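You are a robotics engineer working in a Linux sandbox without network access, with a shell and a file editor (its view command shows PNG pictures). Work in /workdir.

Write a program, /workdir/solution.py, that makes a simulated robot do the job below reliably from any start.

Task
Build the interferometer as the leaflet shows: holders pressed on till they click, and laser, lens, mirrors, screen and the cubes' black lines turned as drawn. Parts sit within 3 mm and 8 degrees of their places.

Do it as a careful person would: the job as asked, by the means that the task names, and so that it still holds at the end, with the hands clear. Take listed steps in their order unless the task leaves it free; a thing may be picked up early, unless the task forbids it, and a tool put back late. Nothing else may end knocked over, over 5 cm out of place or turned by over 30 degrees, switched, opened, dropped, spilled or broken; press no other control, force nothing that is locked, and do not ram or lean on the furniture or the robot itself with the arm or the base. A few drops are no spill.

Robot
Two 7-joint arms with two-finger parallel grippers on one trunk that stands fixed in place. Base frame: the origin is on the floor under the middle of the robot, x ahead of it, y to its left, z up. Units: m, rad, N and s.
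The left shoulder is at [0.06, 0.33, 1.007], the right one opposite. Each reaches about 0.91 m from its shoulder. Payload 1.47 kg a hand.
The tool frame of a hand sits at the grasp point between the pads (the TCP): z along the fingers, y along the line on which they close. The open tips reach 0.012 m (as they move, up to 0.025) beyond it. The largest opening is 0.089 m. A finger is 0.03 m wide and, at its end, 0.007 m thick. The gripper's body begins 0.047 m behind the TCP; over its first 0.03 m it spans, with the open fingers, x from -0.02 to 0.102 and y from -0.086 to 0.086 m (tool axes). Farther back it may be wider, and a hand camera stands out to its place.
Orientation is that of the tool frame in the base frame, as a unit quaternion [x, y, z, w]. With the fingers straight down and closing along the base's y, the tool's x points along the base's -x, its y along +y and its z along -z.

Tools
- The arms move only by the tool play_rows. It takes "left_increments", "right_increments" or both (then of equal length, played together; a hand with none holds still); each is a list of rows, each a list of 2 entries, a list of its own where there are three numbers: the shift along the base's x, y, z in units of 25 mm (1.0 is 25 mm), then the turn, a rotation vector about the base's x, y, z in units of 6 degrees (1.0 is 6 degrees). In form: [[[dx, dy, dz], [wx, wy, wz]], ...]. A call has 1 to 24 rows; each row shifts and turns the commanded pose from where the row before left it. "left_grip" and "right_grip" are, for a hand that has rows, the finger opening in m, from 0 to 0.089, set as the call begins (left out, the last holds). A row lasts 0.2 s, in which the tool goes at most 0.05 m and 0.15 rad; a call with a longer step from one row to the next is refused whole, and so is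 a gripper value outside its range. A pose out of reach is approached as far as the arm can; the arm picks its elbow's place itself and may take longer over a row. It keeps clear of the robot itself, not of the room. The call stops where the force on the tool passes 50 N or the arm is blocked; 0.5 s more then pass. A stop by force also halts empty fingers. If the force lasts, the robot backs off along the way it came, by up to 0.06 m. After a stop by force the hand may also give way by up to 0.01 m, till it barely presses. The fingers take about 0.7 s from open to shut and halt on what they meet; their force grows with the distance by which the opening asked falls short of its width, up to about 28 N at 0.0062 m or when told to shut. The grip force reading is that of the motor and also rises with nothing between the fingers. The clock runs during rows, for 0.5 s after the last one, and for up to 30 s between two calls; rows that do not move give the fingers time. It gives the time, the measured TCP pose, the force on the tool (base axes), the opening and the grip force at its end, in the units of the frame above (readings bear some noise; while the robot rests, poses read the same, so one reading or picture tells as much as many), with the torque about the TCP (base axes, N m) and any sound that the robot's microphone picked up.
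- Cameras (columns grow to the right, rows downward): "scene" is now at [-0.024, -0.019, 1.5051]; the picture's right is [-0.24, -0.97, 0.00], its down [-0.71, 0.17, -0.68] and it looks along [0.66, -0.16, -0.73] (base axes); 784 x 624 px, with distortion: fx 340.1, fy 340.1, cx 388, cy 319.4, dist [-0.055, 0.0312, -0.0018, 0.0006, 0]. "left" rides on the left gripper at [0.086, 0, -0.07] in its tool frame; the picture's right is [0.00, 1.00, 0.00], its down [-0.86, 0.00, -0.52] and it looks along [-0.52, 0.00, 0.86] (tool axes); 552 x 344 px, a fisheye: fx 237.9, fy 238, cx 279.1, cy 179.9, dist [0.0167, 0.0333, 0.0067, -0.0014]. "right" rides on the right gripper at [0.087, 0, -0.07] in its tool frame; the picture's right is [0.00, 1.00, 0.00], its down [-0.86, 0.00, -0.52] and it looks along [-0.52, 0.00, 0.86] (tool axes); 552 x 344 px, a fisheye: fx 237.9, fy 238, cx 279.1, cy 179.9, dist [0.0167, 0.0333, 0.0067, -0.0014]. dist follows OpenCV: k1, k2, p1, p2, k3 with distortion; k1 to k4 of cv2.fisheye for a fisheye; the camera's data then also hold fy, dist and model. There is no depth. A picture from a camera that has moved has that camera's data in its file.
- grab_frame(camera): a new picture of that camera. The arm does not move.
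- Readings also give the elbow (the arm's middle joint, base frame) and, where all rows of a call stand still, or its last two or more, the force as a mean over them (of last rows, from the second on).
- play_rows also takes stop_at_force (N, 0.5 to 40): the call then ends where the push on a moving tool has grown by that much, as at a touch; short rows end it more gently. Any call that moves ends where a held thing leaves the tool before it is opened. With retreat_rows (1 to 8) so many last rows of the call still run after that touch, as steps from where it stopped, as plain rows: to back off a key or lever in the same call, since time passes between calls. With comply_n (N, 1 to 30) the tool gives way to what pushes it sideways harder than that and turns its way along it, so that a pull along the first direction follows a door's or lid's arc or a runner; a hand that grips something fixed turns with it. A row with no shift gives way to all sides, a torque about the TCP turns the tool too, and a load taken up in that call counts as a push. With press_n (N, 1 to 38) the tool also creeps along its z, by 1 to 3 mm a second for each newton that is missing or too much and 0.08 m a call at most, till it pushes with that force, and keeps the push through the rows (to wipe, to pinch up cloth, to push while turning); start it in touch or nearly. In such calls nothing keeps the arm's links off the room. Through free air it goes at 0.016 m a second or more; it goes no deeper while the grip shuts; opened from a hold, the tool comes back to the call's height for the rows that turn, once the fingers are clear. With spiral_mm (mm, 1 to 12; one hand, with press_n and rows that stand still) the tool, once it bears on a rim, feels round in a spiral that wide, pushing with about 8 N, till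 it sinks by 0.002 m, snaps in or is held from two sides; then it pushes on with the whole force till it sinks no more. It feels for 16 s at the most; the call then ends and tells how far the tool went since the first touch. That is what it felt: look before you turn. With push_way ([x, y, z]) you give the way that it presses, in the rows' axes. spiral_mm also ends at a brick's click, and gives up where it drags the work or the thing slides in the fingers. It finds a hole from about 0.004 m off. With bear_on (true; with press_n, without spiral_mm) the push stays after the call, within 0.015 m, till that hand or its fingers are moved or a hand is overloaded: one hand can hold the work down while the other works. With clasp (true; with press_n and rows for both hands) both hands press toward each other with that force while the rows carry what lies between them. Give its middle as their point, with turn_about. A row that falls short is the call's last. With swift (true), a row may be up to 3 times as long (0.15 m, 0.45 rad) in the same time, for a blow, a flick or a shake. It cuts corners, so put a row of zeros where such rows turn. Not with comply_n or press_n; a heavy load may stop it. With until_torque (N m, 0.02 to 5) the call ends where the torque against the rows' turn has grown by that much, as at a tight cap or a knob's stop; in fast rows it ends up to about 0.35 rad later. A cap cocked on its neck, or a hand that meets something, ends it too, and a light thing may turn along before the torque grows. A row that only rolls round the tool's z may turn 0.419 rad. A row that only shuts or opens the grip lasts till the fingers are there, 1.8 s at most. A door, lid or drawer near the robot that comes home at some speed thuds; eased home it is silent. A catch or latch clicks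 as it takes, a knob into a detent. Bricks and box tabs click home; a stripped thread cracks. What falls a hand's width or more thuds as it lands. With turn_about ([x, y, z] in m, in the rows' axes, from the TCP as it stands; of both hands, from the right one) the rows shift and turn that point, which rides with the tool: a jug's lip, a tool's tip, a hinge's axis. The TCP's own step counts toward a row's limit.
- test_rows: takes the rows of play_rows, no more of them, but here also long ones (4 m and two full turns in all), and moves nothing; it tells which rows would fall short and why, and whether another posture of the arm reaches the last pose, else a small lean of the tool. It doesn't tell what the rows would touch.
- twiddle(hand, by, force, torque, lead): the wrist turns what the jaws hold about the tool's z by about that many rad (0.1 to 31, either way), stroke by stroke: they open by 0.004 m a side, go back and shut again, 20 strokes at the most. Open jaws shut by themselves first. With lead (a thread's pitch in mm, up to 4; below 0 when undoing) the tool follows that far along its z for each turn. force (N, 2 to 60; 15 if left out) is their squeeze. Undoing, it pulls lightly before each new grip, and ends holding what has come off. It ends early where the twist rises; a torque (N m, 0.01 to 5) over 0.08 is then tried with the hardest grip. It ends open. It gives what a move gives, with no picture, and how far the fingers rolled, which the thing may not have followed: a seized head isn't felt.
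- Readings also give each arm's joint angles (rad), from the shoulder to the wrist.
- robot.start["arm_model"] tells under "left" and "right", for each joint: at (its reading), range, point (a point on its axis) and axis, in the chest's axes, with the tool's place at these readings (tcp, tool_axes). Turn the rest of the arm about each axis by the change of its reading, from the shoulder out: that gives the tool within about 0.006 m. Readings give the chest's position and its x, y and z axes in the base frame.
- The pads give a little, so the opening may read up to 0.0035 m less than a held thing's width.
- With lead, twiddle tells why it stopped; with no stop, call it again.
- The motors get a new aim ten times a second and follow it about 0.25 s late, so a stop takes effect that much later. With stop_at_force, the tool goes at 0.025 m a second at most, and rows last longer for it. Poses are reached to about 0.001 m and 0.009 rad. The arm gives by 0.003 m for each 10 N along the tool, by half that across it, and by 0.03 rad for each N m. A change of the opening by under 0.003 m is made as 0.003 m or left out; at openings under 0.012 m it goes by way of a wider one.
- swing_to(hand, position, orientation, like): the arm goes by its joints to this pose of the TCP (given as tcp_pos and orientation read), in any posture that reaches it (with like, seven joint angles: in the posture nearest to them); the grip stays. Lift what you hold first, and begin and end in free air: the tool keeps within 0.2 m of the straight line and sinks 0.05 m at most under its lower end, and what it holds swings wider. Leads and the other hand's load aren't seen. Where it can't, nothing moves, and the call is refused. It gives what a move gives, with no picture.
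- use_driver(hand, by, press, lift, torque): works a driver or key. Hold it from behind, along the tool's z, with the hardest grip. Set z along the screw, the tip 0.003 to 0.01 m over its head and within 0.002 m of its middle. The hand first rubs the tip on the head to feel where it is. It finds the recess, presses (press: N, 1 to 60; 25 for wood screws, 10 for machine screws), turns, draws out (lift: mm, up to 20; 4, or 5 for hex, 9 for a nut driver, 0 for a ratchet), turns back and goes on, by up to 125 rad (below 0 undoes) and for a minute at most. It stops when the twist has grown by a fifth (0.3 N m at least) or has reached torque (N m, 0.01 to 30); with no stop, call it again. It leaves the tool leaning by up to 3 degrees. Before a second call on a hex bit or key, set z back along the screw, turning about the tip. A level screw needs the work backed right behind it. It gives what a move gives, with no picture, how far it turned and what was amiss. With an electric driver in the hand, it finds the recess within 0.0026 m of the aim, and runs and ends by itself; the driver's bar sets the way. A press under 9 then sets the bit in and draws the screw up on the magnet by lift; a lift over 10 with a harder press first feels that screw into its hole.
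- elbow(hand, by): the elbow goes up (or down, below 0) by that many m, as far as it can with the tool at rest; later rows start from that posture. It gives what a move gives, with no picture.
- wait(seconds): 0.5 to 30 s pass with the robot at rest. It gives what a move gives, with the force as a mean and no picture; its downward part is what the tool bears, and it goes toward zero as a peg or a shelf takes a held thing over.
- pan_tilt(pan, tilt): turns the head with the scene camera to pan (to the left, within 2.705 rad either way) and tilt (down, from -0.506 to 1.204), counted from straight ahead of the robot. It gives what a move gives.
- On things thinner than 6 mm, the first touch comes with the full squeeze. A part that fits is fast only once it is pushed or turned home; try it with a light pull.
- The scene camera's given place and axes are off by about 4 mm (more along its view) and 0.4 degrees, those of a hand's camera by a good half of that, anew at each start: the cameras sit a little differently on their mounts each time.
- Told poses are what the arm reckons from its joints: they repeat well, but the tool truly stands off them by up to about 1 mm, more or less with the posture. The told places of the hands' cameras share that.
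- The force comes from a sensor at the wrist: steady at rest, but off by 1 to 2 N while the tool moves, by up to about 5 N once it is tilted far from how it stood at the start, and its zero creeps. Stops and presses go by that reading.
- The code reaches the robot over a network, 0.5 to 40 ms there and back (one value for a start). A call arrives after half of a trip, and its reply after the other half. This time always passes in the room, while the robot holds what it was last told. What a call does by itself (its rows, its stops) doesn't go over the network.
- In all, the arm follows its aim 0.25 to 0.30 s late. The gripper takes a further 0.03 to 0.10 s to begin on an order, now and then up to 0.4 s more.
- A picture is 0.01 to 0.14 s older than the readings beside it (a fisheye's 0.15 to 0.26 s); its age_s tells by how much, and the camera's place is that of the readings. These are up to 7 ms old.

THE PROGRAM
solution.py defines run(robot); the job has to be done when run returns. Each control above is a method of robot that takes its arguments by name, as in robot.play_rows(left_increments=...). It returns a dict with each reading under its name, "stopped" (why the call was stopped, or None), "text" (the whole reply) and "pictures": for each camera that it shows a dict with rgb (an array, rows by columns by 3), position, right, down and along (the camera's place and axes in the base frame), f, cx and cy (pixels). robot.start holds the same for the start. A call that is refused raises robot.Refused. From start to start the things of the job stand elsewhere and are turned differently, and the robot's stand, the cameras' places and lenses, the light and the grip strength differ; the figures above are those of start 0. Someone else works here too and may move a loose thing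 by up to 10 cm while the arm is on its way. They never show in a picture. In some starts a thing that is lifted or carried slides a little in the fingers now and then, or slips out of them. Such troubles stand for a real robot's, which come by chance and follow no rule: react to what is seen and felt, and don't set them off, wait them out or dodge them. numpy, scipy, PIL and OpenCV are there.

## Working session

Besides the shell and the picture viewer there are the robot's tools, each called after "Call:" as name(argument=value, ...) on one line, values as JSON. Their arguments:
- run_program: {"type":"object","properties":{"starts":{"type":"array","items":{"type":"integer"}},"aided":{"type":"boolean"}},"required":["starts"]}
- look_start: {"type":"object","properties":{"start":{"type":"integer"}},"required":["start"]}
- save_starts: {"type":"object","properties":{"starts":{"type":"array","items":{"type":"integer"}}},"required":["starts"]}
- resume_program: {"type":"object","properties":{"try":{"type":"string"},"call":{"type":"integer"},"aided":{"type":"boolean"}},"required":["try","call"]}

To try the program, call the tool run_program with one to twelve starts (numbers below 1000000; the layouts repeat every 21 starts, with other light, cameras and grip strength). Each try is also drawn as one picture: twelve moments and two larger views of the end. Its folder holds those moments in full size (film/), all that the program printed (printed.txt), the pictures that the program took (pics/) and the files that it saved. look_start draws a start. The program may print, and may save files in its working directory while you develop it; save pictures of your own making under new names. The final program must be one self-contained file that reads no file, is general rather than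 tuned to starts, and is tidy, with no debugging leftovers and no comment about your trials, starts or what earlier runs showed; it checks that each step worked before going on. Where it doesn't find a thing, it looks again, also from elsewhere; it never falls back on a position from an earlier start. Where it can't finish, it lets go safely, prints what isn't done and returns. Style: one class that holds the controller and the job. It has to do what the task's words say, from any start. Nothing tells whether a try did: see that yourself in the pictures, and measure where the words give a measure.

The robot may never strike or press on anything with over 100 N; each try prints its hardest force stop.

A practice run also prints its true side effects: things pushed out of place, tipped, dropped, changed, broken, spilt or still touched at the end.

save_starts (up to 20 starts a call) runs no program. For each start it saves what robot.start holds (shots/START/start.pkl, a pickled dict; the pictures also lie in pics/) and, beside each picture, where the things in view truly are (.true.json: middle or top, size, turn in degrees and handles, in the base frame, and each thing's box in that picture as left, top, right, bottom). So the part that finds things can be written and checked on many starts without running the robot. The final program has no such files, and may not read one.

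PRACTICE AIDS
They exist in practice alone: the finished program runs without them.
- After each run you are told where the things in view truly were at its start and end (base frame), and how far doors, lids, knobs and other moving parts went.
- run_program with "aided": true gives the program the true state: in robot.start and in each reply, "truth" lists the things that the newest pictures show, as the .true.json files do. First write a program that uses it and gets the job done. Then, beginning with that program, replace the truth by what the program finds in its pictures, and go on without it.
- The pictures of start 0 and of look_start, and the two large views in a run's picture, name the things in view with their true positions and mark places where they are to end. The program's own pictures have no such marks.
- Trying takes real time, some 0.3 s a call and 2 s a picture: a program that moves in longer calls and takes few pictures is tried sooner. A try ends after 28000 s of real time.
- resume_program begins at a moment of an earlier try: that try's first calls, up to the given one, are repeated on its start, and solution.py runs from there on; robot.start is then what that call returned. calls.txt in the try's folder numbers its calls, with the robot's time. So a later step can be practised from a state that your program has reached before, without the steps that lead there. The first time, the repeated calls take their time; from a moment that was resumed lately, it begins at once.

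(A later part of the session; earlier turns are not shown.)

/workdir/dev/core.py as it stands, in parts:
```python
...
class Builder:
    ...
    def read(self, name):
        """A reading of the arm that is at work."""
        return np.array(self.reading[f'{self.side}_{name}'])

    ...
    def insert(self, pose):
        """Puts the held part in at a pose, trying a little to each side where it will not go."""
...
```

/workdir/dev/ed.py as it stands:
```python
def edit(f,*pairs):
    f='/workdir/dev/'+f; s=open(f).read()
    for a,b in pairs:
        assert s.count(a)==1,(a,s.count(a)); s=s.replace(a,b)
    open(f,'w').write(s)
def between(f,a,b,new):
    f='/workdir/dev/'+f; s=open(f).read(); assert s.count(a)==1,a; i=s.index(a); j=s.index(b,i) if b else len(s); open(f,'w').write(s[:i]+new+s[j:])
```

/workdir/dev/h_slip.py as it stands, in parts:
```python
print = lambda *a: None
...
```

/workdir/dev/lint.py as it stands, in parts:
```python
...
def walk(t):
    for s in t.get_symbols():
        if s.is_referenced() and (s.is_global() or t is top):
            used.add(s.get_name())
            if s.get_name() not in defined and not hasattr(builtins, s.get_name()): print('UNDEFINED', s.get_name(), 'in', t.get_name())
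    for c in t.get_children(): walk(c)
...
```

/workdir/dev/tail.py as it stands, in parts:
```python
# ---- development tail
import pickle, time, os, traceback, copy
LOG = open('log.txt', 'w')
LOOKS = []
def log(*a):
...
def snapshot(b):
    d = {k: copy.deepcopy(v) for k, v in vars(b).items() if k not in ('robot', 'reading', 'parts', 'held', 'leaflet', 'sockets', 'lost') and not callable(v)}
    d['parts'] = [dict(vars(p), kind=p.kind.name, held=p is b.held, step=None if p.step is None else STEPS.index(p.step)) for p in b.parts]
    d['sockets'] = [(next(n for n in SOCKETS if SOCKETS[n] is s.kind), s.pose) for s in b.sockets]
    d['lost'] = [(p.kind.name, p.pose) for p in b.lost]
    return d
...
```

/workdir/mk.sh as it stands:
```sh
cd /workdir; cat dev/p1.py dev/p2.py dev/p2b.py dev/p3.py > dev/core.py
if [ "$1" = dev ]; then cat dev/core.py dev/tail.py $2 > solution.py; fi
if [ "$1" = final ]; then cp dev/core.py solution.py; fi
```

Call:
run_program(starts=[55,56,57,58])

```text
start 55: the program ran to its end; ended at 41 s after 23 calls; force stops 0; side effects: none; picture: runs/018_start55/film.png
truly, at the start (base frame, m): breadboard middle [0.748, -0.202, 0.752], turned -94.0 degrees; laser cradle middle [0.728, 0.093, 0.773], turned -91.0 degrees; lens post middle [0.727, 0.003, 0.785], turned -91.0 degrees; cube table middle [0.583, 0.005, 0.773], turned -91.0 degrees; kinematic mount middle [0.665, 0.004, 0.783], turned -91.0 degrees; kinematic mount middle [0.666, 0.094, 0.783], turned -91.0 degrees; cube table middle [0.799, 0.003, 0.773], turned -91.0 degrees; screen clip middle [0.584, 0.095, 0.775], turned -91.0 degrees; laser module middle [0.585, -0.308, 0.752], turned -92.0 degrees; beam splitter cube middle [0.569, -0.117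, 0.752], turned -82.0 degrees; mirror slide middle [0.593, -0.562, 0.763], turned -91.0 degrees; beam splitter cube middle [0.539, -0.218, 0.752], turned -95.0 degrees; mirror slide middle [0.658, -0.563, 0.763], turned -91.0 degrees; viewing screen middle [0.723, -0.564, 0.77], turned -91.0 degrees; click-on post holder middle [0.58, -0.405, 0.761], turned -75.0 degrees; click-on post holder middle [0.644, -0.405, 0.761], turned -85.0 degrees
truly, at the end (base frame, m): breadboard middle [0.748, -0.202, 0.752], turned -94.0 degrees; laser cradle middle [0.728, 0.093, 0.773], turned -91.0 degrees; lens post middle [0.727, 0.003, 0.785], turned -91.0 degrees; cube table middle [0.583, 0.005, 0.773], turned -91.0 degrees; kinematic mount middle [0.665, 0.004, 0.783], turned -91.0 degrees; kinematic mount middle [0.666, 0.094, 0.783], turned -91.0 degrees; cube table middle [0.799, 0.003, 0.773], turned -91.0 degrees; screen clip middle [0.584, 0.095, 0.775], turned -91.0 degrees; laser module middle [0.585, -0.308, 0.752], turned -92.0 degrees; beam splitter cube middle [0.569, -0.117, 0.752], turned -82.0 degrees; mirror slide middle [0.593, -0.562, 0.763], turned -91.0 degrees; beam splitter cube middle [0.539, -0.218, 0.752], turned -95.0 degrees; mirror slide middle [0.658, -0.563, 0.763], turned -91.0 degrees; viewing screen middle [0.723, -0.564, 0.77], turned -91.0 degrees; click-on post holder middle [0.58, -0.405, 0.761], turned -75.0 degrees; click-on post holder middle [0.644, -0.405, 0.761], turned -85.0 degrees
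line 1586, in plans
    points, left = self.obstacles(part), copy(self)
                                         ~~~~^^^^^^
TypeError: 'module' object is not callable. Did you mean: 'copy.copy(...)'?

real 138 s, cpu 36 s, calls 23

start 56: the program ran to its end; ended at 42 s after 23 calls; force stops 0; side effects: none; picture: runs/018_start56/film.png
truly, at the start (base frame, m): breadboard middle [0.742, -0.25, 0.752], turned -98.0 degrees; laser cradle middle [0.737, 0.058, 0.773], turned -93.0 degrees; lens post middle [0.732, -0.032, 0.785], turned -93.0 degrees; cube table middle [0.588, -0.024, 0.773], turned -93.0 degrees; kinematic mount middle [0.67, -0.028, 0.783], turned -93.0 degrees; kinematic mount middle [0.675, 0.061, 0.783], turned -93.0 degrees; cube table middle [0.804, -0.036, 0.773], turned -93.0 degrees; screen clip middle [0.593, 0.066, 0.775], turned -93.0 degrees; laser module middle [0.547, -0.288, 0.752], turned -125.0 degrees; beam splitter cube middle [0.557, -0.082, 0.752], turned -71.0 degrees; mirror slide middle [0.57, -0.591, 0.763], turned -93.0 degrees; beam splitter cube middle [0.584, -0.228, 0.752], turned -97.0 degrees; mirror slide middle [0.635, -0.594, 0.763], turned -93.0 degrees; viewing screen middle [0.7, -0.598, 0.77], turned -93.0 degrees; click-on post holder middle [0.543, -0.424, 0.761], turned -67.0 degrees; click-on post holder middle [0.606, -0.435, 0.761], turned -82.0 degrees
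truly, at the end (base frame, m): breadboard middle [0.742, -0.25, 0.752], turned -98.0 degrees; laser cradle middle [0.737, 0.058, 0.773], turned -93.0 degrees; lens post middle [0.732, -0.032, 0.785], turned -93.0 degrees; cube table middle [0.588, -0.024, 0.773], turned -93.0 degrees; kinematic mount middle [0.67, -0.028, 0.783], turned -93.0 degrees; kinematic mount middle [0.675, 0.061, 0.783], turned -93.0 degrees; cube table middle [0.804, -0.036, 0.773], turned -93.0 degrees; screen clip middle [0.593, 0.066, 0.775], turned -93.0 degrees; laser module middle [0.547, -0.288, 0.752], turned -125.0 degrees; beam splitter cube middle [0.557, -0.082, 0.752], turned -71.0 degrees; mirror slide middle [0.57, -0.591, 0.763], turned -93.0 degrees; beam splitter cube middle [0.584, -0.228, 0.752], turned -97.0 degrees; mirror slide middle [0.635, -0.594, 0.763], turned -93.0 degrees; viewing screen middle [0.7, -0.598, 0.77], turned -93.0 degrees; click-on post holder middle [0.543, -0.424, 0.761], turned -67.0 degrees; click-on post holder middle [0.606, -0.435, 0.761], turned -82.0 degrees
line 1586, in plans
    points, left = self.obstacles(part), copy(self)
                                         ~~~~^^^^^^
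TypeError: 'module' object is not callable. Did you mean: 'copy.copy(...)'?

real 142 s, cpu 39 s, calls 23

start 57: the program ran to its end; ended at 41 s after 23 calls; force stops 0; side effects: none; picture: runs/018_start57/film.png
truly, at the start (base frame, m): breadboard middle [0.702, -0.244, 0.752], turned -103.0 degrees; laser cradle middle [0.719, 0.055, 0.773], turned -93.0 degrees; lens post middle [0.714, -0.035, 0.785], turned -93.0 degrees; cube table middle [0.57, -0.027, 0.773], turned -93.0 degrees; kinematic mount middle [0.652, -0.031, 0.783], turned -93.0 degrees; kinematic mount middle [0.657, 0.058, 0.783], turned -93.0 degrees; cube table middle [0.786, -0.038, 0.773], turned -93.0 degrees; screen clip middle [0.575, 0.063, 0.775], turned -93.0 degrees; laser module middle [0.506, -0.32, 0.752], turned -116.0 degrees; beam splitter cube middle [0.538, -0.156, 0.752], turned -96.0 degrees; mirror slide middle [0.557, -0.594, 0.763], turned -93.0 degrees; beam splitter cube middle [0.52, -0.255, 0.752], turned -73.0 degrees; mirror slide middle [0.622, -0.598, 0.763], turned -93.0 degrees; viewing screen middle [0.687, -0.601, 0.77], turned -93.0 degrees; click-on post holder middle [0.503, -0.45, 0.761], turned -62.0 degrees; click-on post holder middle [0.591, -0.461, 0.761], turned -97.0 degrees
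truly, at the end (base frame, m): breadboard middle [0.702, -0.244, 0.752], turned -103.0 degrees; laser cradle middle [0.719, 0.055, 0.773], turned -93.0 degrees; lens post middle [0.714, -0.035, 0.785], turned -93.0 degrees; cube table middle [0.57, -0.027, 0.773], turned -93.0 degrees; kinematic mount middle [0.652, -0.031, 0.783], turned -93.0 degrees; kinematic mount middle [0.657, 0.058, 0.783], turned -93.0 degrees; cube table middle [0.786, -0.038, 0.773], turned -93.0 degrees; screen clip middle [0.575, 0.063, 0.775], turned -93.0 degrees; laser module middle [0.506, -0.32, 0.752], turned -116.0 degrees; beam splitter cube middle [0.538, -0.156, 0.752], turned -96.0 degrees; mirror slide middle [0.557, -0.594, 0.763], turned -93.0 degrees; beam splitter cube middle [0.52, -0.255, 0.752], turned -73.0 degrees; mirror slide middle [0.622, -0.598, 0.763], turned -93.0 degrees; viewing screen middle [0.687, -0.601, 0.77], turned -93.0 degrees; click-on post holder middle [0.503, -0.45, 0.761], turned -62.0 degrees; click-on post holder middle [0.591, -0.461, 0.761], turned -97.0 degrees
line 1586, in plans
    points, left = self.obstacles(part), copy(self)
                                         ~~~~^^^^^^
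TypeError: 'module' object is not callable. Did you mean: 'copy.copy(...)'?

real 132 s, cpu 34 s, calls 23

start 58: the program ran to its end; ended at 40 s after 23 calls; force stops 0; side effects: none; picture: runs/018_start58/film.png
truly, at the start (base frame, m): breadboard middle [0.691, -0.275, 0.752], turned -100.0 degrees; laser cradle middle [0.721, 0.015, 0.773], turned -94.0 degrees; lens post middle [0.714, -0.075, 0.785], turned -94.0 degrees; cube table middle [0.571, -0.064, 0.773], turned -94.0 degrees; kinematic mount middle [0.653, -0.07, 0.783], turned -94.0 degrees; kinematic mount middle [0.659, 0.02, 0.783], turned -94.0 degrees; cube table middle [0.786, -0.08, 0.773], turned -94.0 degrees; screen clip middle [0.578, 0.026, 0.775], turned -94.0 degrees; laser module middle [0.508, -0.332, 0.752], turned -96.0 degrees; beam splitter cube middle [0.523, -0.132, 0.752], turned -107.0 degrees; mirror slide middle [0.543, -0.63, 0.763], turned -94.0 degrees; beam splitter cube middle [0.529, -0.216, 0.752], turned -79.0 degrees; mirror slide middle [0.608, -0.635, 0.763], turned -94.0 degrees; viewing screen middle [0.673, -0.64, 0.77], turned -94.0 degrees; click-on post holder middle [0.522, -0.467, 0.761], turned -69.0 degrees; click-on post holder middle [0.632, -0.475, 0.761], turned -92.0 degrees
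truly, at the end (base frame, m): breadboard middle [0.691, -0.275, 0.752], turned -100.0 degrees; laser cradle middle [0.721, 0.015, 0.773], turned -94.0 degrees; lens post middle [0.714, -0.075, 0.785], turned -94.0 degrees; cube table middle [0.571, -0.064, 0.773], turned -94.0 degrees; kinematic mount middle [0.653, -0.07, 0.783], turned -94.0 degrees; kinematic mount middle [0.659, 0.02, 0.783], turned -94.0 degrees; cube table middle [0.786, -0.08, 0.773], turned -94.0 degrees; screen clip middle [0.578, 0.026, 0.775], turned -94.0 degrees; laser module middle [0.508, -0.332, 0.752], turned -96.0 degrees; beam splitter cube middle [0.523, -0.132, 0.752], turned -107.0 degrees; mirror slide middle [0.543, -0.63, 0.763], turned -94.0 degrees; beam splitter cube middle [0.529, -0.216, 0.752], turned -79.0 degrees; mirror slide middle [0.608, -0.635, 0.763], turned -94.0 degrees; viewing screen middle [0.673, -0.64, 0.77], turned -94.0 degrees; click-on post holder middle [0.522, -0.467, 0.761], turned -69.0 degrees; click-on post holder middle [0.632, -0.475, 0.761], turned -92.0 degrees
line 1586, in plans
    points, left = self.obstacles(part), copy(self)
                                         ~~~~^^^^^^
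TypeError: 'module' object is not callable. Did you mean: 'copy.copy(...)'?

real 136 s, cpu 35 s, calls 23
```

```bash
cd /workdir && python3 - <<'E'
import sys; sys.path.insert(0,'dev')
from ed import *
edit('tail.py',("import pickle, time, os, traceback, copy\n","import pickle, time, os, traceback\nfrom copy import deepcopy\n"),("copy.deepcopy(v)","deepcopy(v)"))
import ast
def tops(f):
    t=ast.parse(open(f).read()); n=set()
    for x in t.body:
        if isinstance(x,(ast.FunctionDef,ast.ClassDef)): n.add(x.name)
        elif isinstance(x,(ast.Import,ast.ImportFrom)): n|={(a.asname or a.name) for a in x.names}
        else: n|={y.id for y in ast.walk(x) if isinstance(y,ast.Name) and isinstance(y.ctx,ast.Store)}
    return n
print(tops('dev/core.py')&(tops('dev/tail.py')|tops('dev/h_slip.py')))
E
sh mk.sh dev
```

```text
{'run', 'locate'}
```

Call:
run_program(starts=[55])

```text
start 55: the program ran to its end; ended at 591 s after 330 calls; force stops 0; side effects: none; picture: runs/019_start55/film.png
truly, at the start (base frame, m): breadboard middle [0.748, -0.202, 0.752], turned -94.0 degrees; laser cradle middle [0.728, 0.093, 0.773], turned -91.0 degrees; lens post middle [0.727, 0.003, 0.785], turned -91.0 degrees; cube table middle [0.583, 0.005, 0.773], turned -91.0 degrees; kinematic mount middle [0.665, 0.004, 0.783], turned -91.0 degrees; kinematic mount middle [0.666, 0.094, 0.783], turned -91.0 degrees; cube table middle [0.799, 0.003, 0.773], turned -91.0 degrees; screen clip middle [0.584, 0.095, 0.775], turned -91.0 degrees; laser module middle [0.585, -0.308, 0.752], turned -92.0 degrees; beam splitter cube middle [0.569, -0.117, 0.752], turned -82.0 degrees; mirror slide middle [0.593, -0.562, 0.763], turned -91.0 degrees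; beam splitter cube middle [0.539, -0.218, 0.752], turned -95.0 degrees; mirror slide middle [0.658, -0.563, 0.763], turned -91.0 degrees; viewing screen middle [0.723, -0.564, 0.77], turned -91.0 degrees; click-on post holder middle [0.58, -0.405, 0.761], turned -75.0 degrees; click-on post holder middle [0.644, -0.405, 0.761], turned -85.0 degrees
truly, at the end (base frame, m): breadboard middle [0.748, -0.202, 0.752], turned -94.0 degrees; laser cradle middle [0.68, -0.084, 0.797], turned -94.0 degrees; lens post middle [0.674, -0.159, 0.809], turned -4.0 degrees; cube table middle [0.668, -0.233, 0.797], turned -5.0 degrees; kinematic mount middle [0.657, -0.314, 0.807], turned 131.0 degrees; kinematic mount middle [0.75, -0.233, 0.807], turned -48.0 degrees; cube table middle [0.738, -0.314, 0.797], turned -3.0 degrees; screen clip middle [0.813, -0.32, 0.799], turned -94.0 degrees; laser module middle [0.68, -0.089, 0.832], turned -94.0 degrees; beam splitter cube middle [0.738, -0.314, 0.832], turned -94.0 degrees; mirror slide middle [0.663, -0.309, 0.838], turned 131.0 degrees; beam splitter cube middle [0.669, -0.234, 0.832], turned -95.0 degrees; mirror slide middle [0.745, -0.238, 0.838], turned -48.0 degrees; viewing screen middle [0.813, -0.32, 0.845], turned -94.0 degrees; click-on post holder middle [0.674, -0.159, 0.778], turned -52.0 degrees; click-on post holder middle [0.663, -0.308, 0.778], turned -61.0 degrees
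real 1406 s, cpu 60 s, calls 330
```

View /workdir/runs/019_start55/film.png

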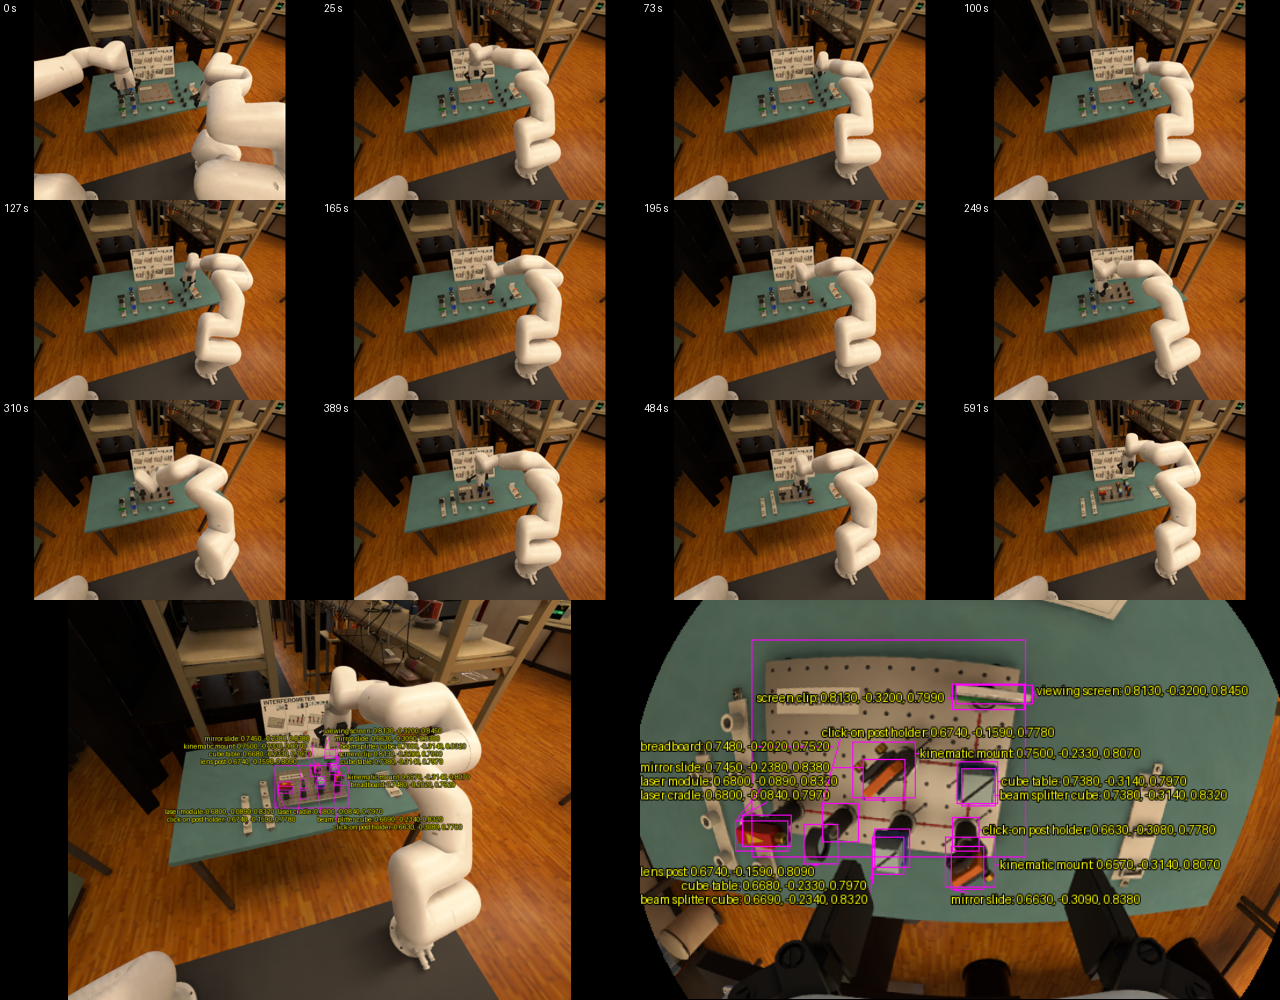

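```bash
cd /workdir && python3 dev/brief.py 019_start55 | cut -c1-220; ls runs/019_start55 runs/019_start55/film
```

```text
#### 019_start55
 SURVEY
holder@screen A.78 L20 P[4.8:0T 5.9:6 7.5:11 11.4:13S]
holder@second A.73 L0 P[4.5:0T 4.9:8 5.2:15 8.9:18 9.8:25 10.3:29 13.9:28S]
holder@farmir A.66 L0 P[5.2:0T 5.7:6 6.6:14 7.8:20 13.5:20S]
holder@nearmi A.71 L0 P[4.2:-0T 4.6:9 7.3:14 11.7:16S]
holder@firstc A.66 L0 P[4.4:-0T 4.8:8 6.2:15 8.9:20 12.6:23S]
holder@lens A.67 L0 P[-0.7:-0 -0.1:-1 5.6:-0T 6.1:7 7.5:15 10.3:19 13.7:22S]
holder@laser A.67 L0 P[4.2:0T 5.0:7 5.5:15 7.0:20 11.5:24 14.8:26S]
lenspos@lens A.67 L18 S.69 P[-1.2:-1 33.9:1T] C.63
lasercr@laser A.69 L30 S.68(-0.1,-0.4,1.7|-3.6) P[7.1:-1T 10.7:-0 35.2:0T] C.77
screenc@screen A.78 L18 S.65 S.66 P[7.1:-0T 11.7:0 36.9:0T] C.74
cubetab@second A.82 L35 S.00(-2.5,-2.9,0.0|0.0) P[7.6:-0T 12.0:0 35.8:0T] C.75
cubetab@firstc A.81 L0 G(-0.1,3.1|-0.2) S.70 P[7.2:-1T 11.5:-0 35.4:0T] C.81
kinemat@farmir A.50 L15 S.66 P[0.4:-1 8.3:-1T 12.4:-1 36.3:0T] C.55(-0.1,0.1,-1.8|1.4)
kinemat@nearmi A.53(1.7,0.3,-0.1|1.3) L18 S.70 P[35.6:-0T] C.58
beamspl@second A.54 L2 S.79 P[-1.1:-0 8.4:0T] C.71
beamspl@firstc A.60 L0 G(0.6,6.6|-4.6) S.77 P[9.6:0T] C.80
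laser@laser A.81 L45 S.00(2.5,-2.0,0.0|-30.0) P[10.8:0T] C.81(-0.2,0.8,-2.0|0.5)
screen@screen A.32 L18 S.74 P[13.8:0T] C.70
mirrors@farmir A.74(-0.1,-1.7,-0.2|3.4) A.41(1.6,-10.3,-0.0|-7.0) L3 S.61 P[0.3:-0 12.7:1T] C.66(0.2,2.8,-0.2|1.0)
mirrors@nearmi A.69(-0.6,-1.1,-0.1|4.5) A.37(3.3,-9.9,-0.0|-3.6) L0 G(-0.8,3.5|-1.4) S.58 P[12.2:1T] C.81
inspect@inspec C.81 C.69 C.75(-0.1,2.6,0.5|0.3) C.64 C.65 C.52 C.63
#330 t591
runs/019_start55:
calls.txt
film
film.png
log.txt
looks.pkl
pics
printed.txt
solution.py

runs/019_start55/film:
00_0s.png
01_25s.png
02_73s.png
03_100s.png
04_127s.png
05_165s.png
06_195s.png
07_249s.png
08_310s.png
09_389s.png
10_484s.png
11_591s.png
```

Call:
run_program(starts=[56,57,58,59,60,61,63,64,65,66])

```text
start 56: the program ran to its end; ended at 641 s after 342 calls; force stops 1, the hardest at 50 N; side effects: none; picture: runs/020_start56/film.png
truly, at the start (base frame, m): breadboard middle [0.742, -0.25, 0.752], turned -98.0 degrees; laser cradle middle [0.737, 0.058, 0.773], turned -93.0 degrees; lens post middle [0.732, -0.032, 0.785], turned -93.0 degrees; cube table middle [0.588, -0.024, 0.773], turned -93.0 degrees; kinematic mount middle [0.67, -0.028, 0.783], turned -93.0 degrees; kinematic mount middle [0.675, 0.061, 0.783], turned -93.0 degrees; cube table middle [0.804, -0.036, 0.773], turned -93.0 degrees; screen clip middle [0.593, 0.066, 0.775], turned -93.0 degrees; laser module middle [0.547, -0.288, 0.752], turned -125.0 degrees; beam splitter cube middle [0.557, -0.082, 0.752], turned -71.0 degrees; mirror slide middle [0.57, -0.591, 0.763], turned -93.0 degrees; beam splitter cube middle [0.584, -0.228, 0.752], turned -97.0 degrees; mirror slide middle [0.635, -0.594, 0.763], turned -93.0 degrees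; viewing screen middle [0.7, -0.598, 0.77], turned -93.0 degrees; click-on post holder middle [0.543, -0.424, 0.761], turned -67.0 degrees; click-on post holder middle [0.606, -0.435, 0.761], turned -82.0 degrees
truly, at the end (base frame, m): breadboard middle [0.741, -0.25, 0.752], turned -98.0 degrees; laser cradle middle [0.68, -0.128, 0.797], turned -98.0 degrees; lens post middle [0.67, -0.202, 0.809], turned -7.0 degrees; cube table middle [0.66, -0.277, 0.797], turned -7.0 degrees; kinematic mount middle [0.643, -0.357, 0.807], turned 131.0 degrees; kinematic mount middle [0.742, -0.281, 0.807], turned -50.0 degrees; cube table middle [0.724, -0.361, 0.797], turned -7.0 degrees; screen clip middle [0.799, -0.371, 0.799], turned -98.0 degrees; laser module middle [0.679, -0.132, 0.832], turned -98.0 degrees; beam splitter cube middle [0.724, -0.36, 0.832], turned -97.0 degrees; mirror slide middle [0.65, -0.352, 0.838], turned 131.0 degrees; beam splitter cube middle [0.661, -0.276, 0.832], turned 83.0 degrees; mirror slide middle [0.736, -0.285, 0.838], turned -50.0 degrees; viewing screen middle [0.799, -0.371, 0.845], turned -98.0 degrees; click-on post holder middle [0.68, -0.128, 0.778], turned -42.0 degrees; click-on post holder middle [0.66, -0.277, 0.778], turned -63.0 degrees
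real 1733 s, cpu 82 s, calls 342

start 57: the program ran to its end; ended at 605 s after 338 calls; force stops 0; side effects: none; picture: runs/020_start57/film.png
truly, at the start (base frame, m): breadboard middle [0.702, -0.244, 0.752], turned -103.0 degrees; laser cradle middle [0.719, 0.055, 0.773], turned -93.0 degrees; lens post middle [0.714, -0.035, 0.785], turned -93.0 degrees; cube table middle [0.57, -0.027, 0.773], turned -93.0 degrees; kinematic mount middle [0.652, -0.031, 0.783], turned -93.0 degrees; kinematic mount middle [0.657, 0.058, 0.783], turned -93.0 degrees; cube table middle [0.786, -0.038, 0.773], turned -93.0 degrees; screen clip middle [0.575, 0.063, 0.775], turned -93.0 degrees; laser module middle [0.506, -0.32, 0.752], turned -116.0 degrees; beam splitter cube middle [0.538, -0.156, 0.752], turned -96.0 degrees; mirror slide middle [0.557, -0.594, 0.763], turned -93.0 degrees; beam splitter cube middle [0.52, -0.255, 0.752], turned -73.0 degrees; mirror slide middle [0.622, -0.598, 0.763], turned -93.0 degrees; viewing screen middle [0.687, -0.601, 0.77], turned -93.0 degrees; click-on post holder middle [0.503, -0.45, 0.761], turned -62.0 degrees; click-on post holder middle [0.591, -0.461, 0.761], turned -97.0 degrees
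truly, at the end (base frame, m): breadboard middle [0.702, -0.244, 0.752], turned -103.0 degrees; laser cradle middle [0.653, -0.118, 0.797], turned -103.0 degrees; lens post middle [0.636, -0.191, 0.809], turned -13.0 degrees; cube table middle [0.619, -0.264, 0.797], turned -13.0 degrees; kinematic mount middle [0.595, -0.341, 0.807], turned 122.0 degrees; kinematic mount middle [0.7, -0.275, 0.807], turned -56.0 degrees; cube table middle [0.675, -0.354, 0.797], turned -13.0 degrees; screen clip middle [0.749, -0.37, 0.799], turned -103.0 degrees; laser module middle [0.651, -0.123, 0.832], turned -103.0 degrees; beam splitter cube middle [0.675, -0.354, 0.832], turned -103.0 degrees; mirror slide middle [0.602, -0.336, 0.838], turned 122.0 degrees; beam splitter cube middle [0.619, -0.264, 0.832], turned 77.0 degrees; mirror slide middle [0.693, -0.28, 0.838], turned -57.0 degrees; viewing screen middle [0.749, -0.37, 0.845], turned -103.0 degrees; click-on post holder middle [0.652, -0.118, 0.778], turned -16.0 degrees; click-on post holder middle [0.619, -0.264, 0.778], turned -74.0 degrees
real 1624 s, cpu 73 s, calls 338

start 58: the program ran to its end; ended at 609 s after 333 calls; force stops 1, the hardest at 50 N; side effects: none; picture: runs/020_start58/film.png
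truly, at the start (base frame, m): breadboard middle [0.691, -0.275, 0.752], turned -100.0 degrees; laser cradle middle [0.721, 0.015, 0.773], turned -94.0 degrees; lens post middle [0.714, -0.075, 0.785], turned -94.0 degrees; cube table middle [0.571, -0.064, 0.773], turned -94.0 degrees; kinematic mount middle [0.653, -0.07, 0.783], turned -94.0 degrees; kinematic mount middle [0.659, 0.02, 0.783], turned -94.0 degrees; cube table middle [0.786, -0.08, 0.773], turned -94.0 degrees; screen clip middle [0.578, 0.026, 0.775], turned -94.0 degrees; laser module middle [0.508, -0.332, 0.752], turned -96.0 degrees; beam splitter cube middle [0.523, -0.132, 0.752], turned -107.0 degrees; mirror slide middle [0.543, -0.63, 0.763], turned -94.0 degrees; beam splitter cube middle [0.529, -0.216, 0.752], turned -79.0 degrees; mirror slide middle [0.608, -0.635, 0.763], turned -94.0 degrees; viewing screen middle [0.673, -0.64, 0.77], turned -94.0 degrees; click-on post holder middle [0.522, -0.467, 0.761], turned -69.0 degrees; click-on post holder middle [0.632, -0.475, 0.761], turned -92.0 degrees
truly, at the end (base frame, m): breadboard middle [0.691, -0.275, 0.752], turned -100.0 degrees; laser cradle middle [0.635, -0.151, 0.797], turned -100.0 degrees; lens post middle [0.621, -0.225, 0.809], turned -10.0 degrees; cube table middle [0.609, -0.299, 0.797], turned -10.0 degrees; kinematic mount middle [0.588, -0.378, 0.807], turned 125.0 degrees; kinematic mount middle [0.689, -0.307, 0.807], turned -55.0 degrees; cube table middle [0.67, -0.386, 0.797], turned -9.0 degrees; screen clip middle [0.744, -0.399, 0.799], turned -98.0 degrees; laser module middle [0.634, -0.156, 0.832], turned -100.0 degrees; beam splitter cube middle [0.67, -0.386, 0.832], turned -99.0 degrees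; mirror slide middle [0.595, -0.374, 0.838], turned 125.0 degrees; beam splitter cube middle [0.609, -0.298, 0.832], turned 80.0 degrees; mirror slide middle [0.683, -0.312, 0.838], turned -55.0 degrees; viewing screen middle [0.744, -0.399, 0.845], turned -99.0 degrees; click-on post holder middle [0.635, -0.151, 0.778], turned -23.0 degrees; click-on post holder middle [0.609, -0.299, 0.778], turned -65.0 degrees
real 1607 s, cpu 79 s, calls 333

start 59: the program ran to its end; ended at 601 s after 341 calls; force stops 0; side effects: none; picture: runs/020_start59/film.png
truly, at the start (base frame, m): breadboard middle [0.705, -0.262, 0.752], turned -100.0 degrees; laser cradle middle [0.72, 0.037, 0.773], turned -95.0 degrees; lens post middle [0.712, -0.052, 0.785], turned -95.0 degrees; cube table middle [0.568, -0.039, 0.773], turned -95.0 degrees; kinematic mount middle [0.65, -0.047, 0.783], turned -95.0 degrees; kinematic mount middle [0.658, 0.043, 0.783], turned -95.0 degrees; cube table middle [0.783, -0.059, 0.773], turned -95.0 degrees; screen clip middle [0.576, 0.05, 0.775], turned -95.0 degrees; laser module middle [0.524, -0.306, 0.752], turned -101.0 degrees; beam splitter cube middle [0.558, -0.133, 0.752], turned -96.0 degrees; mirror slide middle [0.532, -0.605, 0.763], turned -95.0 degrees; beam splitter cube middle [0.503, -0.202, 0.752], turned -108.0 degrees; mirror slide middle [0.597, -0.611, 0.763], turned -95.0 degrees; viewing screen middle [0.661, -0.617, 0.77], turned -95.0 degrees; click-on post holder middle [0.517, -0.408, 0.761], turned -118.0 degrees; click-on post holder middle [0.568, -0.454, 0.761], turned -98.0 degrees
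truly, at the end (base frame, m): breadboard middle [0.705, -0.262, 0.752], turned -100.0 degrees; laser cradle middle [0.648, -0.139, 0.797], turned -99.0 degrees; lens post middle [0.636, -0.213, 0.809], turned -10.0 degrees; cube table middle [0.623, -0.286, 0.797], turned -10.0 degrees; kinematic mount middle [0.603, -0.366, 0.807], turned 126.0 degrees; kinematic mount middle [0.705, -0.294, 0.807], turned -55.0 degrees; cube table middle [0.684, -0.373, 0.797], turned -10.0 degrees; screen clip middle [0.759, -0.386, 0.799], turned -99.0 degrees; laser module middle [0.647, -0.143, 0.832], turned -99.0 degrees; beam splitter cube middle [0.685, -0.373, 0.832], turned -99.0 degrees; mirror slide middle [0.61, -0.361, 0.838], turned 126.0 degrees; beam splitter cube middle [0.623, -0.286, 0.832], turned -99.0 degrees; mirror slide middle [0.699, -0.298, 0.838], turned -55.0 degrees; viewing screen middle [0.759, -0.386, 0.845], turned -99.0 degrees; click-on post holder middle [0.648, -0.139, 0.778], turned -93.0 degrees; click-on post holder middle [0.623, -0.286, 0.778], turned -68.0 degrees
real 1677 s, cpu 81 s, calls 341

start 60: the program ran to its end; ended at 124 s after 63 calls; force stops 0; side effects: none; picture: runs/020_start60/film.png
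truly, at the start (base frame, m): breadboard middle [0.719, -0.187, 0.752], turned -97.0 degrees; laser cradle middle [0.71, 0.106, 0.773], turned -89.0 degrees; lens post middle [0.713, 0.016, 0.785], turned -89.0 degrees; cube table middle [0.569, 0.013, 0.773], turned -89.0 degrees; kinematic mount middle [0.651, 0.015, 0.783], turned -89.0 degrees; kinematic mount middle [0.648, 0.105, 0.783], turned -89.0 degrees; cube table middle [0.785, 0.018, 0.773], turned -89.0 degrees; screen clip middle [0.566, 0.103, 0.775], turned -89.0 degrees; laser module middle [0.535, -0.274, 0.752], turned -55.0 degrees; beam splitter cube middle [0.528, -0.061, 0.752], turned -104.0 degrees; mirror slide middle [0.597, -0.554, 0.763], turned -89.0 degrees; beam splitter cube middle [0.525, -0.188, 0.752], turned -64.0 degrees; mirror slide middle [0.662, -0.552, 0.763], turned -89.0 degrees; viewing screen middle [0.727, -0.55, 0.77], turned -89.0 degrees; click-on post holder middle [0.541, -0.403, 0.761], turned -92.0 degrees; click-on post holder middle [0.637, -0.398, 0.761], turned -87.0 degrees
truly, at the end (base frame, m): breadboard middle [0.719, -0.187, 0.752], turned -97.0 degrees; laser cradle middle [0.71, 0.106, 0.773], turned -89.0 degrees; lens post middle [0.713, 0.016, 0.785], turned -89.0 degrees; cube table middle [0.569, 0.013, 0.773], turned -89.0 degrees; kinematic mount middle [0.651, 0.015, 0.783], turned -89.0 degrees; kinematic mount middle [0.648, 0.105, 0.783], turned -89.0 degrees; cube table middle [0.785, 0.018, 0.773], turned -89.0 degrees; screen clip middle [0.566, 0.103, 0.775], turned -89.0 degrees; laser module middle [0.535, -0.274, 0.752], turned -55.0 degrees; beam splitter cube middle [0.528, -0.061, 0.752], turned -104.0 degrees; mirror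 slide middle [0.597, -0.554, 0.763], turned -89.0 degrees; beam splitter cube middle [0.525, -0.188, 0.752], turned -64.0 degrees; mirror slide middle [0.662, -0.552, 0.763], turned -89.0 degrees; viewing screen middle [0.727, -0.55, 0.77], turned -89.0 degrees; click-on post holder middle [0.541, -0.403, 0.761], turned -92.0 degrees; click-on post holder middle [0.637, -0.398, 0.761], turned -87.0 degrees
the board: the views of the board disagree
the board: the views of the board disagree
the board: the views of the board disagree
the board: the views of the board disagree
the board: the views of the board disagree
the board: the views of the board disagree
not done: the holder for the screen
not done: the holder for the second cube
not done: the holder for the far mirror
not done: the holder for the near mirror
not done: the holder for the first cube
not done: the holder for the lens
not done: the holder for the laser
not done: the lens post for the lens
not done: the laser cradle for the laser
not done: the screen clip for the screen
not done: the cube table for the second cube
not done: the cube table for the first cube
not done: the kinematic mount for the far mirror
not done: the kinematic mount for the near mirror
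not done: the beam splitter cube for the second cube
not done: the beam splitter cube for the first cube
not done: the laser for the laser
not done: the screen for the screen
not done: the mirror slide for the far mirror
not done: the mirror slide for the near mirror
real 209 s, cpu 8 s, calls 63

start 61: the program ran to its end; ended at 597 s after 334 calls; force stops 0; side effects: none; picture: runs/020_start61/film.png
truly, at the start (base frame, m): breadboard middle [0.638, -0.353, 0.752], turned -108.0 degrees; laser cradle middle [0.721, -0.056, 0.773], turned -102.0 degrees; lens post middle [0.702, -0.144, 0.785], turned -102.0 degrees; cube table middle [0.561, -0.114, 0.773], turned -102.0 degrees; kinematic mount middle [0.641, -0.131, 0.783], turned -102.0 degrees; kinematic mount middle [0.66, -0.043, 0.783], turned -102.0 degrees; cube table middle [0.772, -0.159, 0.773], turned -102.0 degrees; screen clip middle [0.58, -0.026, 0.775], turned -102.0 degrees; laser module middle [0.479, -0.36, 0.752], turned -102.0 degrees; beam splitter cube middle [0.494, -0.242, 0.752], turned -120.0 degrees; mirror slide middle [0.457, -0.671, 0.763], turned -102.0 degrees; beam splitter cube middle [0.475, -0.282, 0.752], turned -99.0 degrees; mirror slide middle [0.52, -0.685, 0.763], turned -102.0 degrees; viewing screen middle [0.584, -0.699, 0.77], turned -102.0 degrees; click-on post holder middle [0.452, -0.517, 0.761], turned -99.0 degrees; click-on post holder middle [0.528, -0.545, 0.761], turned -110.0 degrees
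truly, at the end (base frame, m): breadboard middle [0.638, -0.353, 0.752], turned -108.0 degrees; laser cradle middle [0.6, -0.222, 0.797], turned -108.0 degrees; lens post middle [0.576, -0.294, 0.809], turned -17.0 degrees; cube table middle [0.553, -0.365, 0.797], turned -18.0 degrees; kinematic mount middle [0.522, -0.441, 0.807], turned 120.0 degrees; kinematic mount middle [0.633, -0.383, 0.807], turned -62.0 degrees; cube table middle [0.602, -0.459, 0.797], turned -108.0 degrees; screen clip middle [0.673, -0.482, 0.799], turned -108.0 degrees; laser module middle [0.598, -0.227, 0.832], turned -108.0 degrees; beam splitter cube middle [0.602, -0.459, 0.832], turned -108.0 degrees; mirror slide middle [0.529, -0.437, 0.838], turned 119.0 degrees; beam splitter cube middle [0.553, -0.365, 0.832], turned -108.0 degrees; mirror slide middle [0.626, -0.387, 0.838], turned -63.0 degrees; viewing screen middle [0.673, -0.483, 0.845], turned -108.0 degrees; click-on post holder middle [0.6, -0.222, 0.778], turned -51.0 degrees; click-on post holder middle [0.553, -0.365, 0.778], turned -102.0 degrees
real 1582 s, cpu 71 s, calls 334

start 63: the program ran to its end; ended at 601 s after 329 calls; force stops 0; side effects: none; picture: runs/020_start63/film.png
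truly, at the start (base frame, m): breadboard middle [0.693, -0.217, 0.752], turned -93.0 degrees; laser cradle middle [0.728, 0.07, 0.773], turned -92.0 degrees; lens post middle [0.725, -0.02, 0.785], turned -92.0 degrees; cube table middle [0.581, -0.016, 0.773], turned -92.0 degrees; kinematic mount middle [0.663, -0.019, 0.783], turned -92.0 degrees; kinematic mount middle [0.666, 0.071, 0.783], turned -92.0 degrees; cube table middle [0.797, -0.023, 0.773], turned -92.0 degrees; screen clip middle [0.584, 0.074, 0.775], turned -92.0 degrees; laser module middle [0.534, -0.364, 0.752], turned -71.0 degrees; beam splitter cube middle [0.548, -0.116, 0.752], turned -84.0 degrees; mirror slide middle [0.579, -0.583, 0.763], turned -92.0 degrees; beam splitter cube middle [0.542, -0.288, 0.752], turned -84.0 degrees; mirror slide middle [0.644, -0.585, 0.763], turned -92.0 degrees; viewing screen middle [0.709, -0.587, 0.77], turned -92.0 degrees; click-on post holder middle [0.547, -0.431, 0.761], turned -79.0 degrees; click-on post holder middle [0.605, -0.407, 0.761], turned -75.0 degrees
truly, at the end (base frame, m): breadboard middle [0.692, -0.217, 0.752], turned -93.0 degrees; laser cradle middle [0.622, -0.101, 0.797], turned -93.0 degrees; lens post middle [0.618, -0.175, 0.809], turned -3.0 degrees; cube table middle [0.614, -0.25, 0.797], turned -3.0 degrees; kinematic mount middle [0.603, -0.331, 0.807], turned 132.0 degrees; kinematic mount middle [0.695, -0.249, 0.807], turned -48.0 degrees; cube table middle [0.685, -0.329, 0.797], turned -3.0 degrees; screen clip middle [0.759, -0.334, 0.799], turned -93.0 degrees; laser module middle [0.621, -0.106, 0.832], turned -93.0 degrees; beam splitter cube middle [0.686, -0.329, 0.833], turned -93.0 degrees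; mirror slide middle [0.609, -0.326, 0.838], turned 132.0 degrees; beam splitter cube middle [0.614, -0.25, 0.832], turned -93.0 degrees; mirror slide middle [0.689, -0.254, 0.838], turned -48.0 degrees; viewing screen middle [0.76, -0.334, 0.845], turned -93.0 degrees; click-on post holder middle [0.622, -0.101, 0.778], turned -23.0 degrees; click-on post holder middle [0.614, -0.25, 0.778], turned -111.0 degrees
real 1577 s, cpu 74 s, calls 329

start 64: the program ran to its end; ended at 2558 s after 776 calls; force stops 0; side effects: none; picture: runs/020_start64/film.png
truly, at the start (base frame, m): breadboard middle [0.734, -0.159, 0.752], turned -93.0 degrees; laser cradle middle [0.707, 0.138, 0.773], turned -84.0 degrees; lens post middle [0.717, 0.048, 0.785], turned -84.0 degrees; cube table middle [0.573, 0.033, 0.773], turned -84.0 degrees; kinematic mount middle [0.655, 0.042, 0.783], turned -84.0 degrees; kinematic mount middle [0.646, 0.131, 0.783], turned -84.0 degrees; cube table middle [0.788, 0.055, 0.773], turned -84.0 degrees; screen clip middle [0.564, 0.123, 0.775], turned -84.0 degrees; laser module middle [0.569, -0.284, 0.752], turned -95.0 degrees; beam splitter cube middle [0.551, -0.099, 0.752], turned -56.0 degrees; mirror slide middle [0.646, -0.529, 0.763], turned -84.0 degrees; beam splitter cube middle [0.569, -0.211, 0.752], turned -94.0 degrees; mirror slide middle [0.711, -0.522, 0.763], turned -84.0 degrees; viewing screen middle [0.776, -0.516, 0.77], turned -84.0 degrees; click-on post holder middle [0.628, -0.373, 0.761], turned -111.0 degrees; click-on post holder middle [0.688, -0.363, 0.761], turned -84.0 degrees
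truly, at the end (base frame, m): breadboard middle [0.734, -0.159, 0.752], turned -93.0 degrees; laser cradle middle [0.663, -0.043, 0.797], turned -92.0 degrees; lens post middle [0.659, -0.117, 0.809], turned -3.0 degrees; cube table middle [0.656, -0.192, 0.797], turned -3.0 degrees; kinematic mount middle [0.646, -0.274, 0.807], turned 133.0 degrees; kinematic mount middle [0.737, -0.189, 0.807], turned -47.0 degrees; cube table middle [0.728, -0.271, 0.797], turned -3.0 degrees; screen clip middle [0.802, -0.274, 0.799], turned -93.0 degrees; laser module middle [0.663, -0.047, 0.832], turned -92.0 degrees; beam splitter cube middle [0.728, -0.271, 0.832], turned -93.0 degrees; mirror slide middle [0.651, -0.269, 0.838], turned 133.0 degrees; beam splitter cube middle [0.656, -0.192, 0.832], turned -93.0 degrees; mirror slide middle [0.732, -0.194, 0.838], turned -47.0 degrees; viewing screen middle [0.802, -0.274, 0.845], turned -93.0 degrees; click-on post holder middle [0.659, -0.118, 0.778], turned -79.0 degrees; click-on post holder middle [0.653, -0.268, 0.778], turned -76.0 degrees
the screen for the screen: it does not sit as drawn
the screen for the screen: it does not sit as drawn
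the screen for the screen: none was found that can be taken
the screen for the screen: none was found that can be taken
real 6669 s, cpu 2284 s, calls 776

start 65: the program ran to its end; ended at 907 s after 433 calls; force stops 1, the hardest at 50 N; side effects: none; picture: runs/020_start65/film.png
truly, at the start (base frame, m): breadboard middle [0.705, -0.244, 0.752], turned -90.0 degrees; laser cradle middle [0.752, 0.04, 0.773], turned -94.0 degrees; lens post middle [0.746, -0.05, 0.785], turned -94.0 degrees; cube table middle [0.602, -0.04, 0.773], turned -94.0 degrees; kinematic mount middle [0.684, -0.045, 0.783], turned -94.0 degrees; kinematic mount middle [0.691, 0.044, 0.783], turned -94.0 degrees; cube table middle [0.818, -0.055, 0.773], turned -94.0 degrees; screen clip middle [0.609, 0.05, 0.775], turned -94.0 degrees; laser module middle [0.542, -0.328, 0.752], turned -86.0 degrees; beam splitter cube middle [0.551, -0.14, 0.752], turned -93.0 degrees; mirror slide middle [0.577, -0.606, 0.763], turned -94.0 degrees; beam splitter cube middle [0.544, -0.186, 0.752], turned -94.0 degrees; mirror slide middle [0.642, -0.611, 0.763], turned -94.0 degrees; viewing screen middle [0.707, -0.616, 0.77], turned -94.0 degrees; click-on post holder middle [0.574, -0.443, 0.761], turned -84.0 degrees; click-on post holder middle [0.633, -0.439, 0.761], turned -78.0 degrees
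truly, at the end (base frame, m): breadboard middle [0.705, -0.244, 0.752], turned -90.0 degrees; laser cradle middle [0.629, -0.131, 0.797], turned -90.0 degrees; lens post middle [0.628, -0.206, 0.809], turned 0.0 degrees; cube table middle [0.628, -0.281, 0.797], turned -1.0 degrees; kinematic mount middle [0.621, -0.363, 0.807], turned 135.0 degrees; kinematic mount middle [0.709, -0.275, 0.807], turned -45.0 degrees; cube table middle [0.703, -0.357, 0.797], turned 180.0 degrees; screen clip middle [0.778, -0.357, 0.799], turned -90.0 degrees; laser module middle [0.629, -0.136, 0.832], turned -90.0 degrees; beam splitter cube middle [0.703, -0.356, 0.832], turned -90.0 degrees; mirror slide middle [0.627, -0.358, 0.838], turned 135.0 degrees; beam splitter cube middle [0.628, -0.281, 0.832], turned 89.0 degrees; mirror slide middle [0.704, -0.281, 0.838], turned -45.0 degrees; viewing screen middle [0.778, -0.357, 0.845], turned -90.0 degrees; click-on post holder middle [0.629, -0.131, 0.778], turned -48.0 degrees; click-on post holder middle [0.628, -0.281, 0.778], turned -49.0 degrees
the cube table for the first cube: stopped in row 5 (right hand): the held thing left the tool; the commanded pose is now the measured one
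the laser for the laser: stopped in row 5 (right hand): the held thing left the tool; the commanded pose is now the measured one
the mirror slide for the near mirror: stopped in row 21 (right hand): the held thing left the tool; the commanded pose is now the measured one
real 2161 s, cpu 183 s, calls 433

start 66: the program ran to its end; ended at 598 s after 326 calls; force stops 1, the hardest at 50 N; side effects: none; picture: runs/020_start66/film.png
truly, at the start (base frame, m): breadboard middle [0.742, -0.148, 0.752], turned -86.0 degrees; laser cradle middle [0.71, 0.162, 0.773], turned -85.0 degrees; lens post middle [0.718, 0.072, 0.785], turned -85.0 degrees; cube table middle [0.575, 0.059, 0.773], turned -85.0 degrees; kinematic mount middle [0.657, 0.066, 0.783], turned -85.0 degrees; kinematic mount middle [0.649, 0.156, 0.783], turned -85.0 degrees; cube table middle [0.79, 0.078, 0.773], turned -85.0 degrees; screen clip middle [0.567, 0.149, 0.775], turned -85.0 degrees; laser module middle [0.598, -0.237, 0.752], turned -93.0 degrees; beam splitter cube middle [0.583, -0.073, 0.752], turned -120.0 degrees; mirror slide middle [0.641, -0.504, 0.763], turned -85.0 degrees; beam splitter cube middle [0.565, -0.134, 0.752], turned -71.0 degrees; mirror slide middle [0.705, -0.499, 0.763], turned -85.0 degrees; viewing screen middle [0.77, -0.493, 0.77], turned -85.0 degrees; click-on post holder middle [0.564, -0.336, 0.761], turned -63.0 degrees; click-on post holder middle [0.631, -0.359, 0.761], turned -52.0 degrees
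truly, at the end (base frame, m): breadboard middle [0.742, -0.148, 0.752], turned -86.0 degrees; laser cradle middle [0.657, -0.042, 0.797], turned -86.0 degrees; lens post middle [0.663, -0.117, 0.809], turned 4.0 degrees; cube table middle [0.749, -0.26, 0.797], turned -85.0 degrees; kinematic mount middle [0.668, -0.273, 0.807], turned 140.0 degrees; kinematic mount middle [0.748, -0.179, 0.807], turned -40.0 degrees; cube table middle [0.668, -0.192, 0.797], turned 5.0 degrees; screen clip middle [0.824, -0.255, 0.799], turned -85.0 degrees; laser module middle [0.657, -0.048, 0.832], turned -86.0 degrees; beam splitter cube middle [0.749, -0.26, 0.832], turned 95.0 degrees; mirror slide middle [0.673, -0.267, 0.838], turned 139.0 degrees; beam splitter cube middle [0.668, -0.191, 0.832], turned -85.0 degrees; mirror slide middle [0.743, -0.186, 0.838], turned -40.0 degrees; viewing screen middle [0.824, -0.255, 0.845], turned -85.0 degrees; click-on post holder middle [0.657, -0.042, 0.778], turned -37.0 degrees; click-on post holder middle [0.662, -0.117, 0.778], turned -16.0 degrees
real 1603 s, cpu 77 s, calls 326
```

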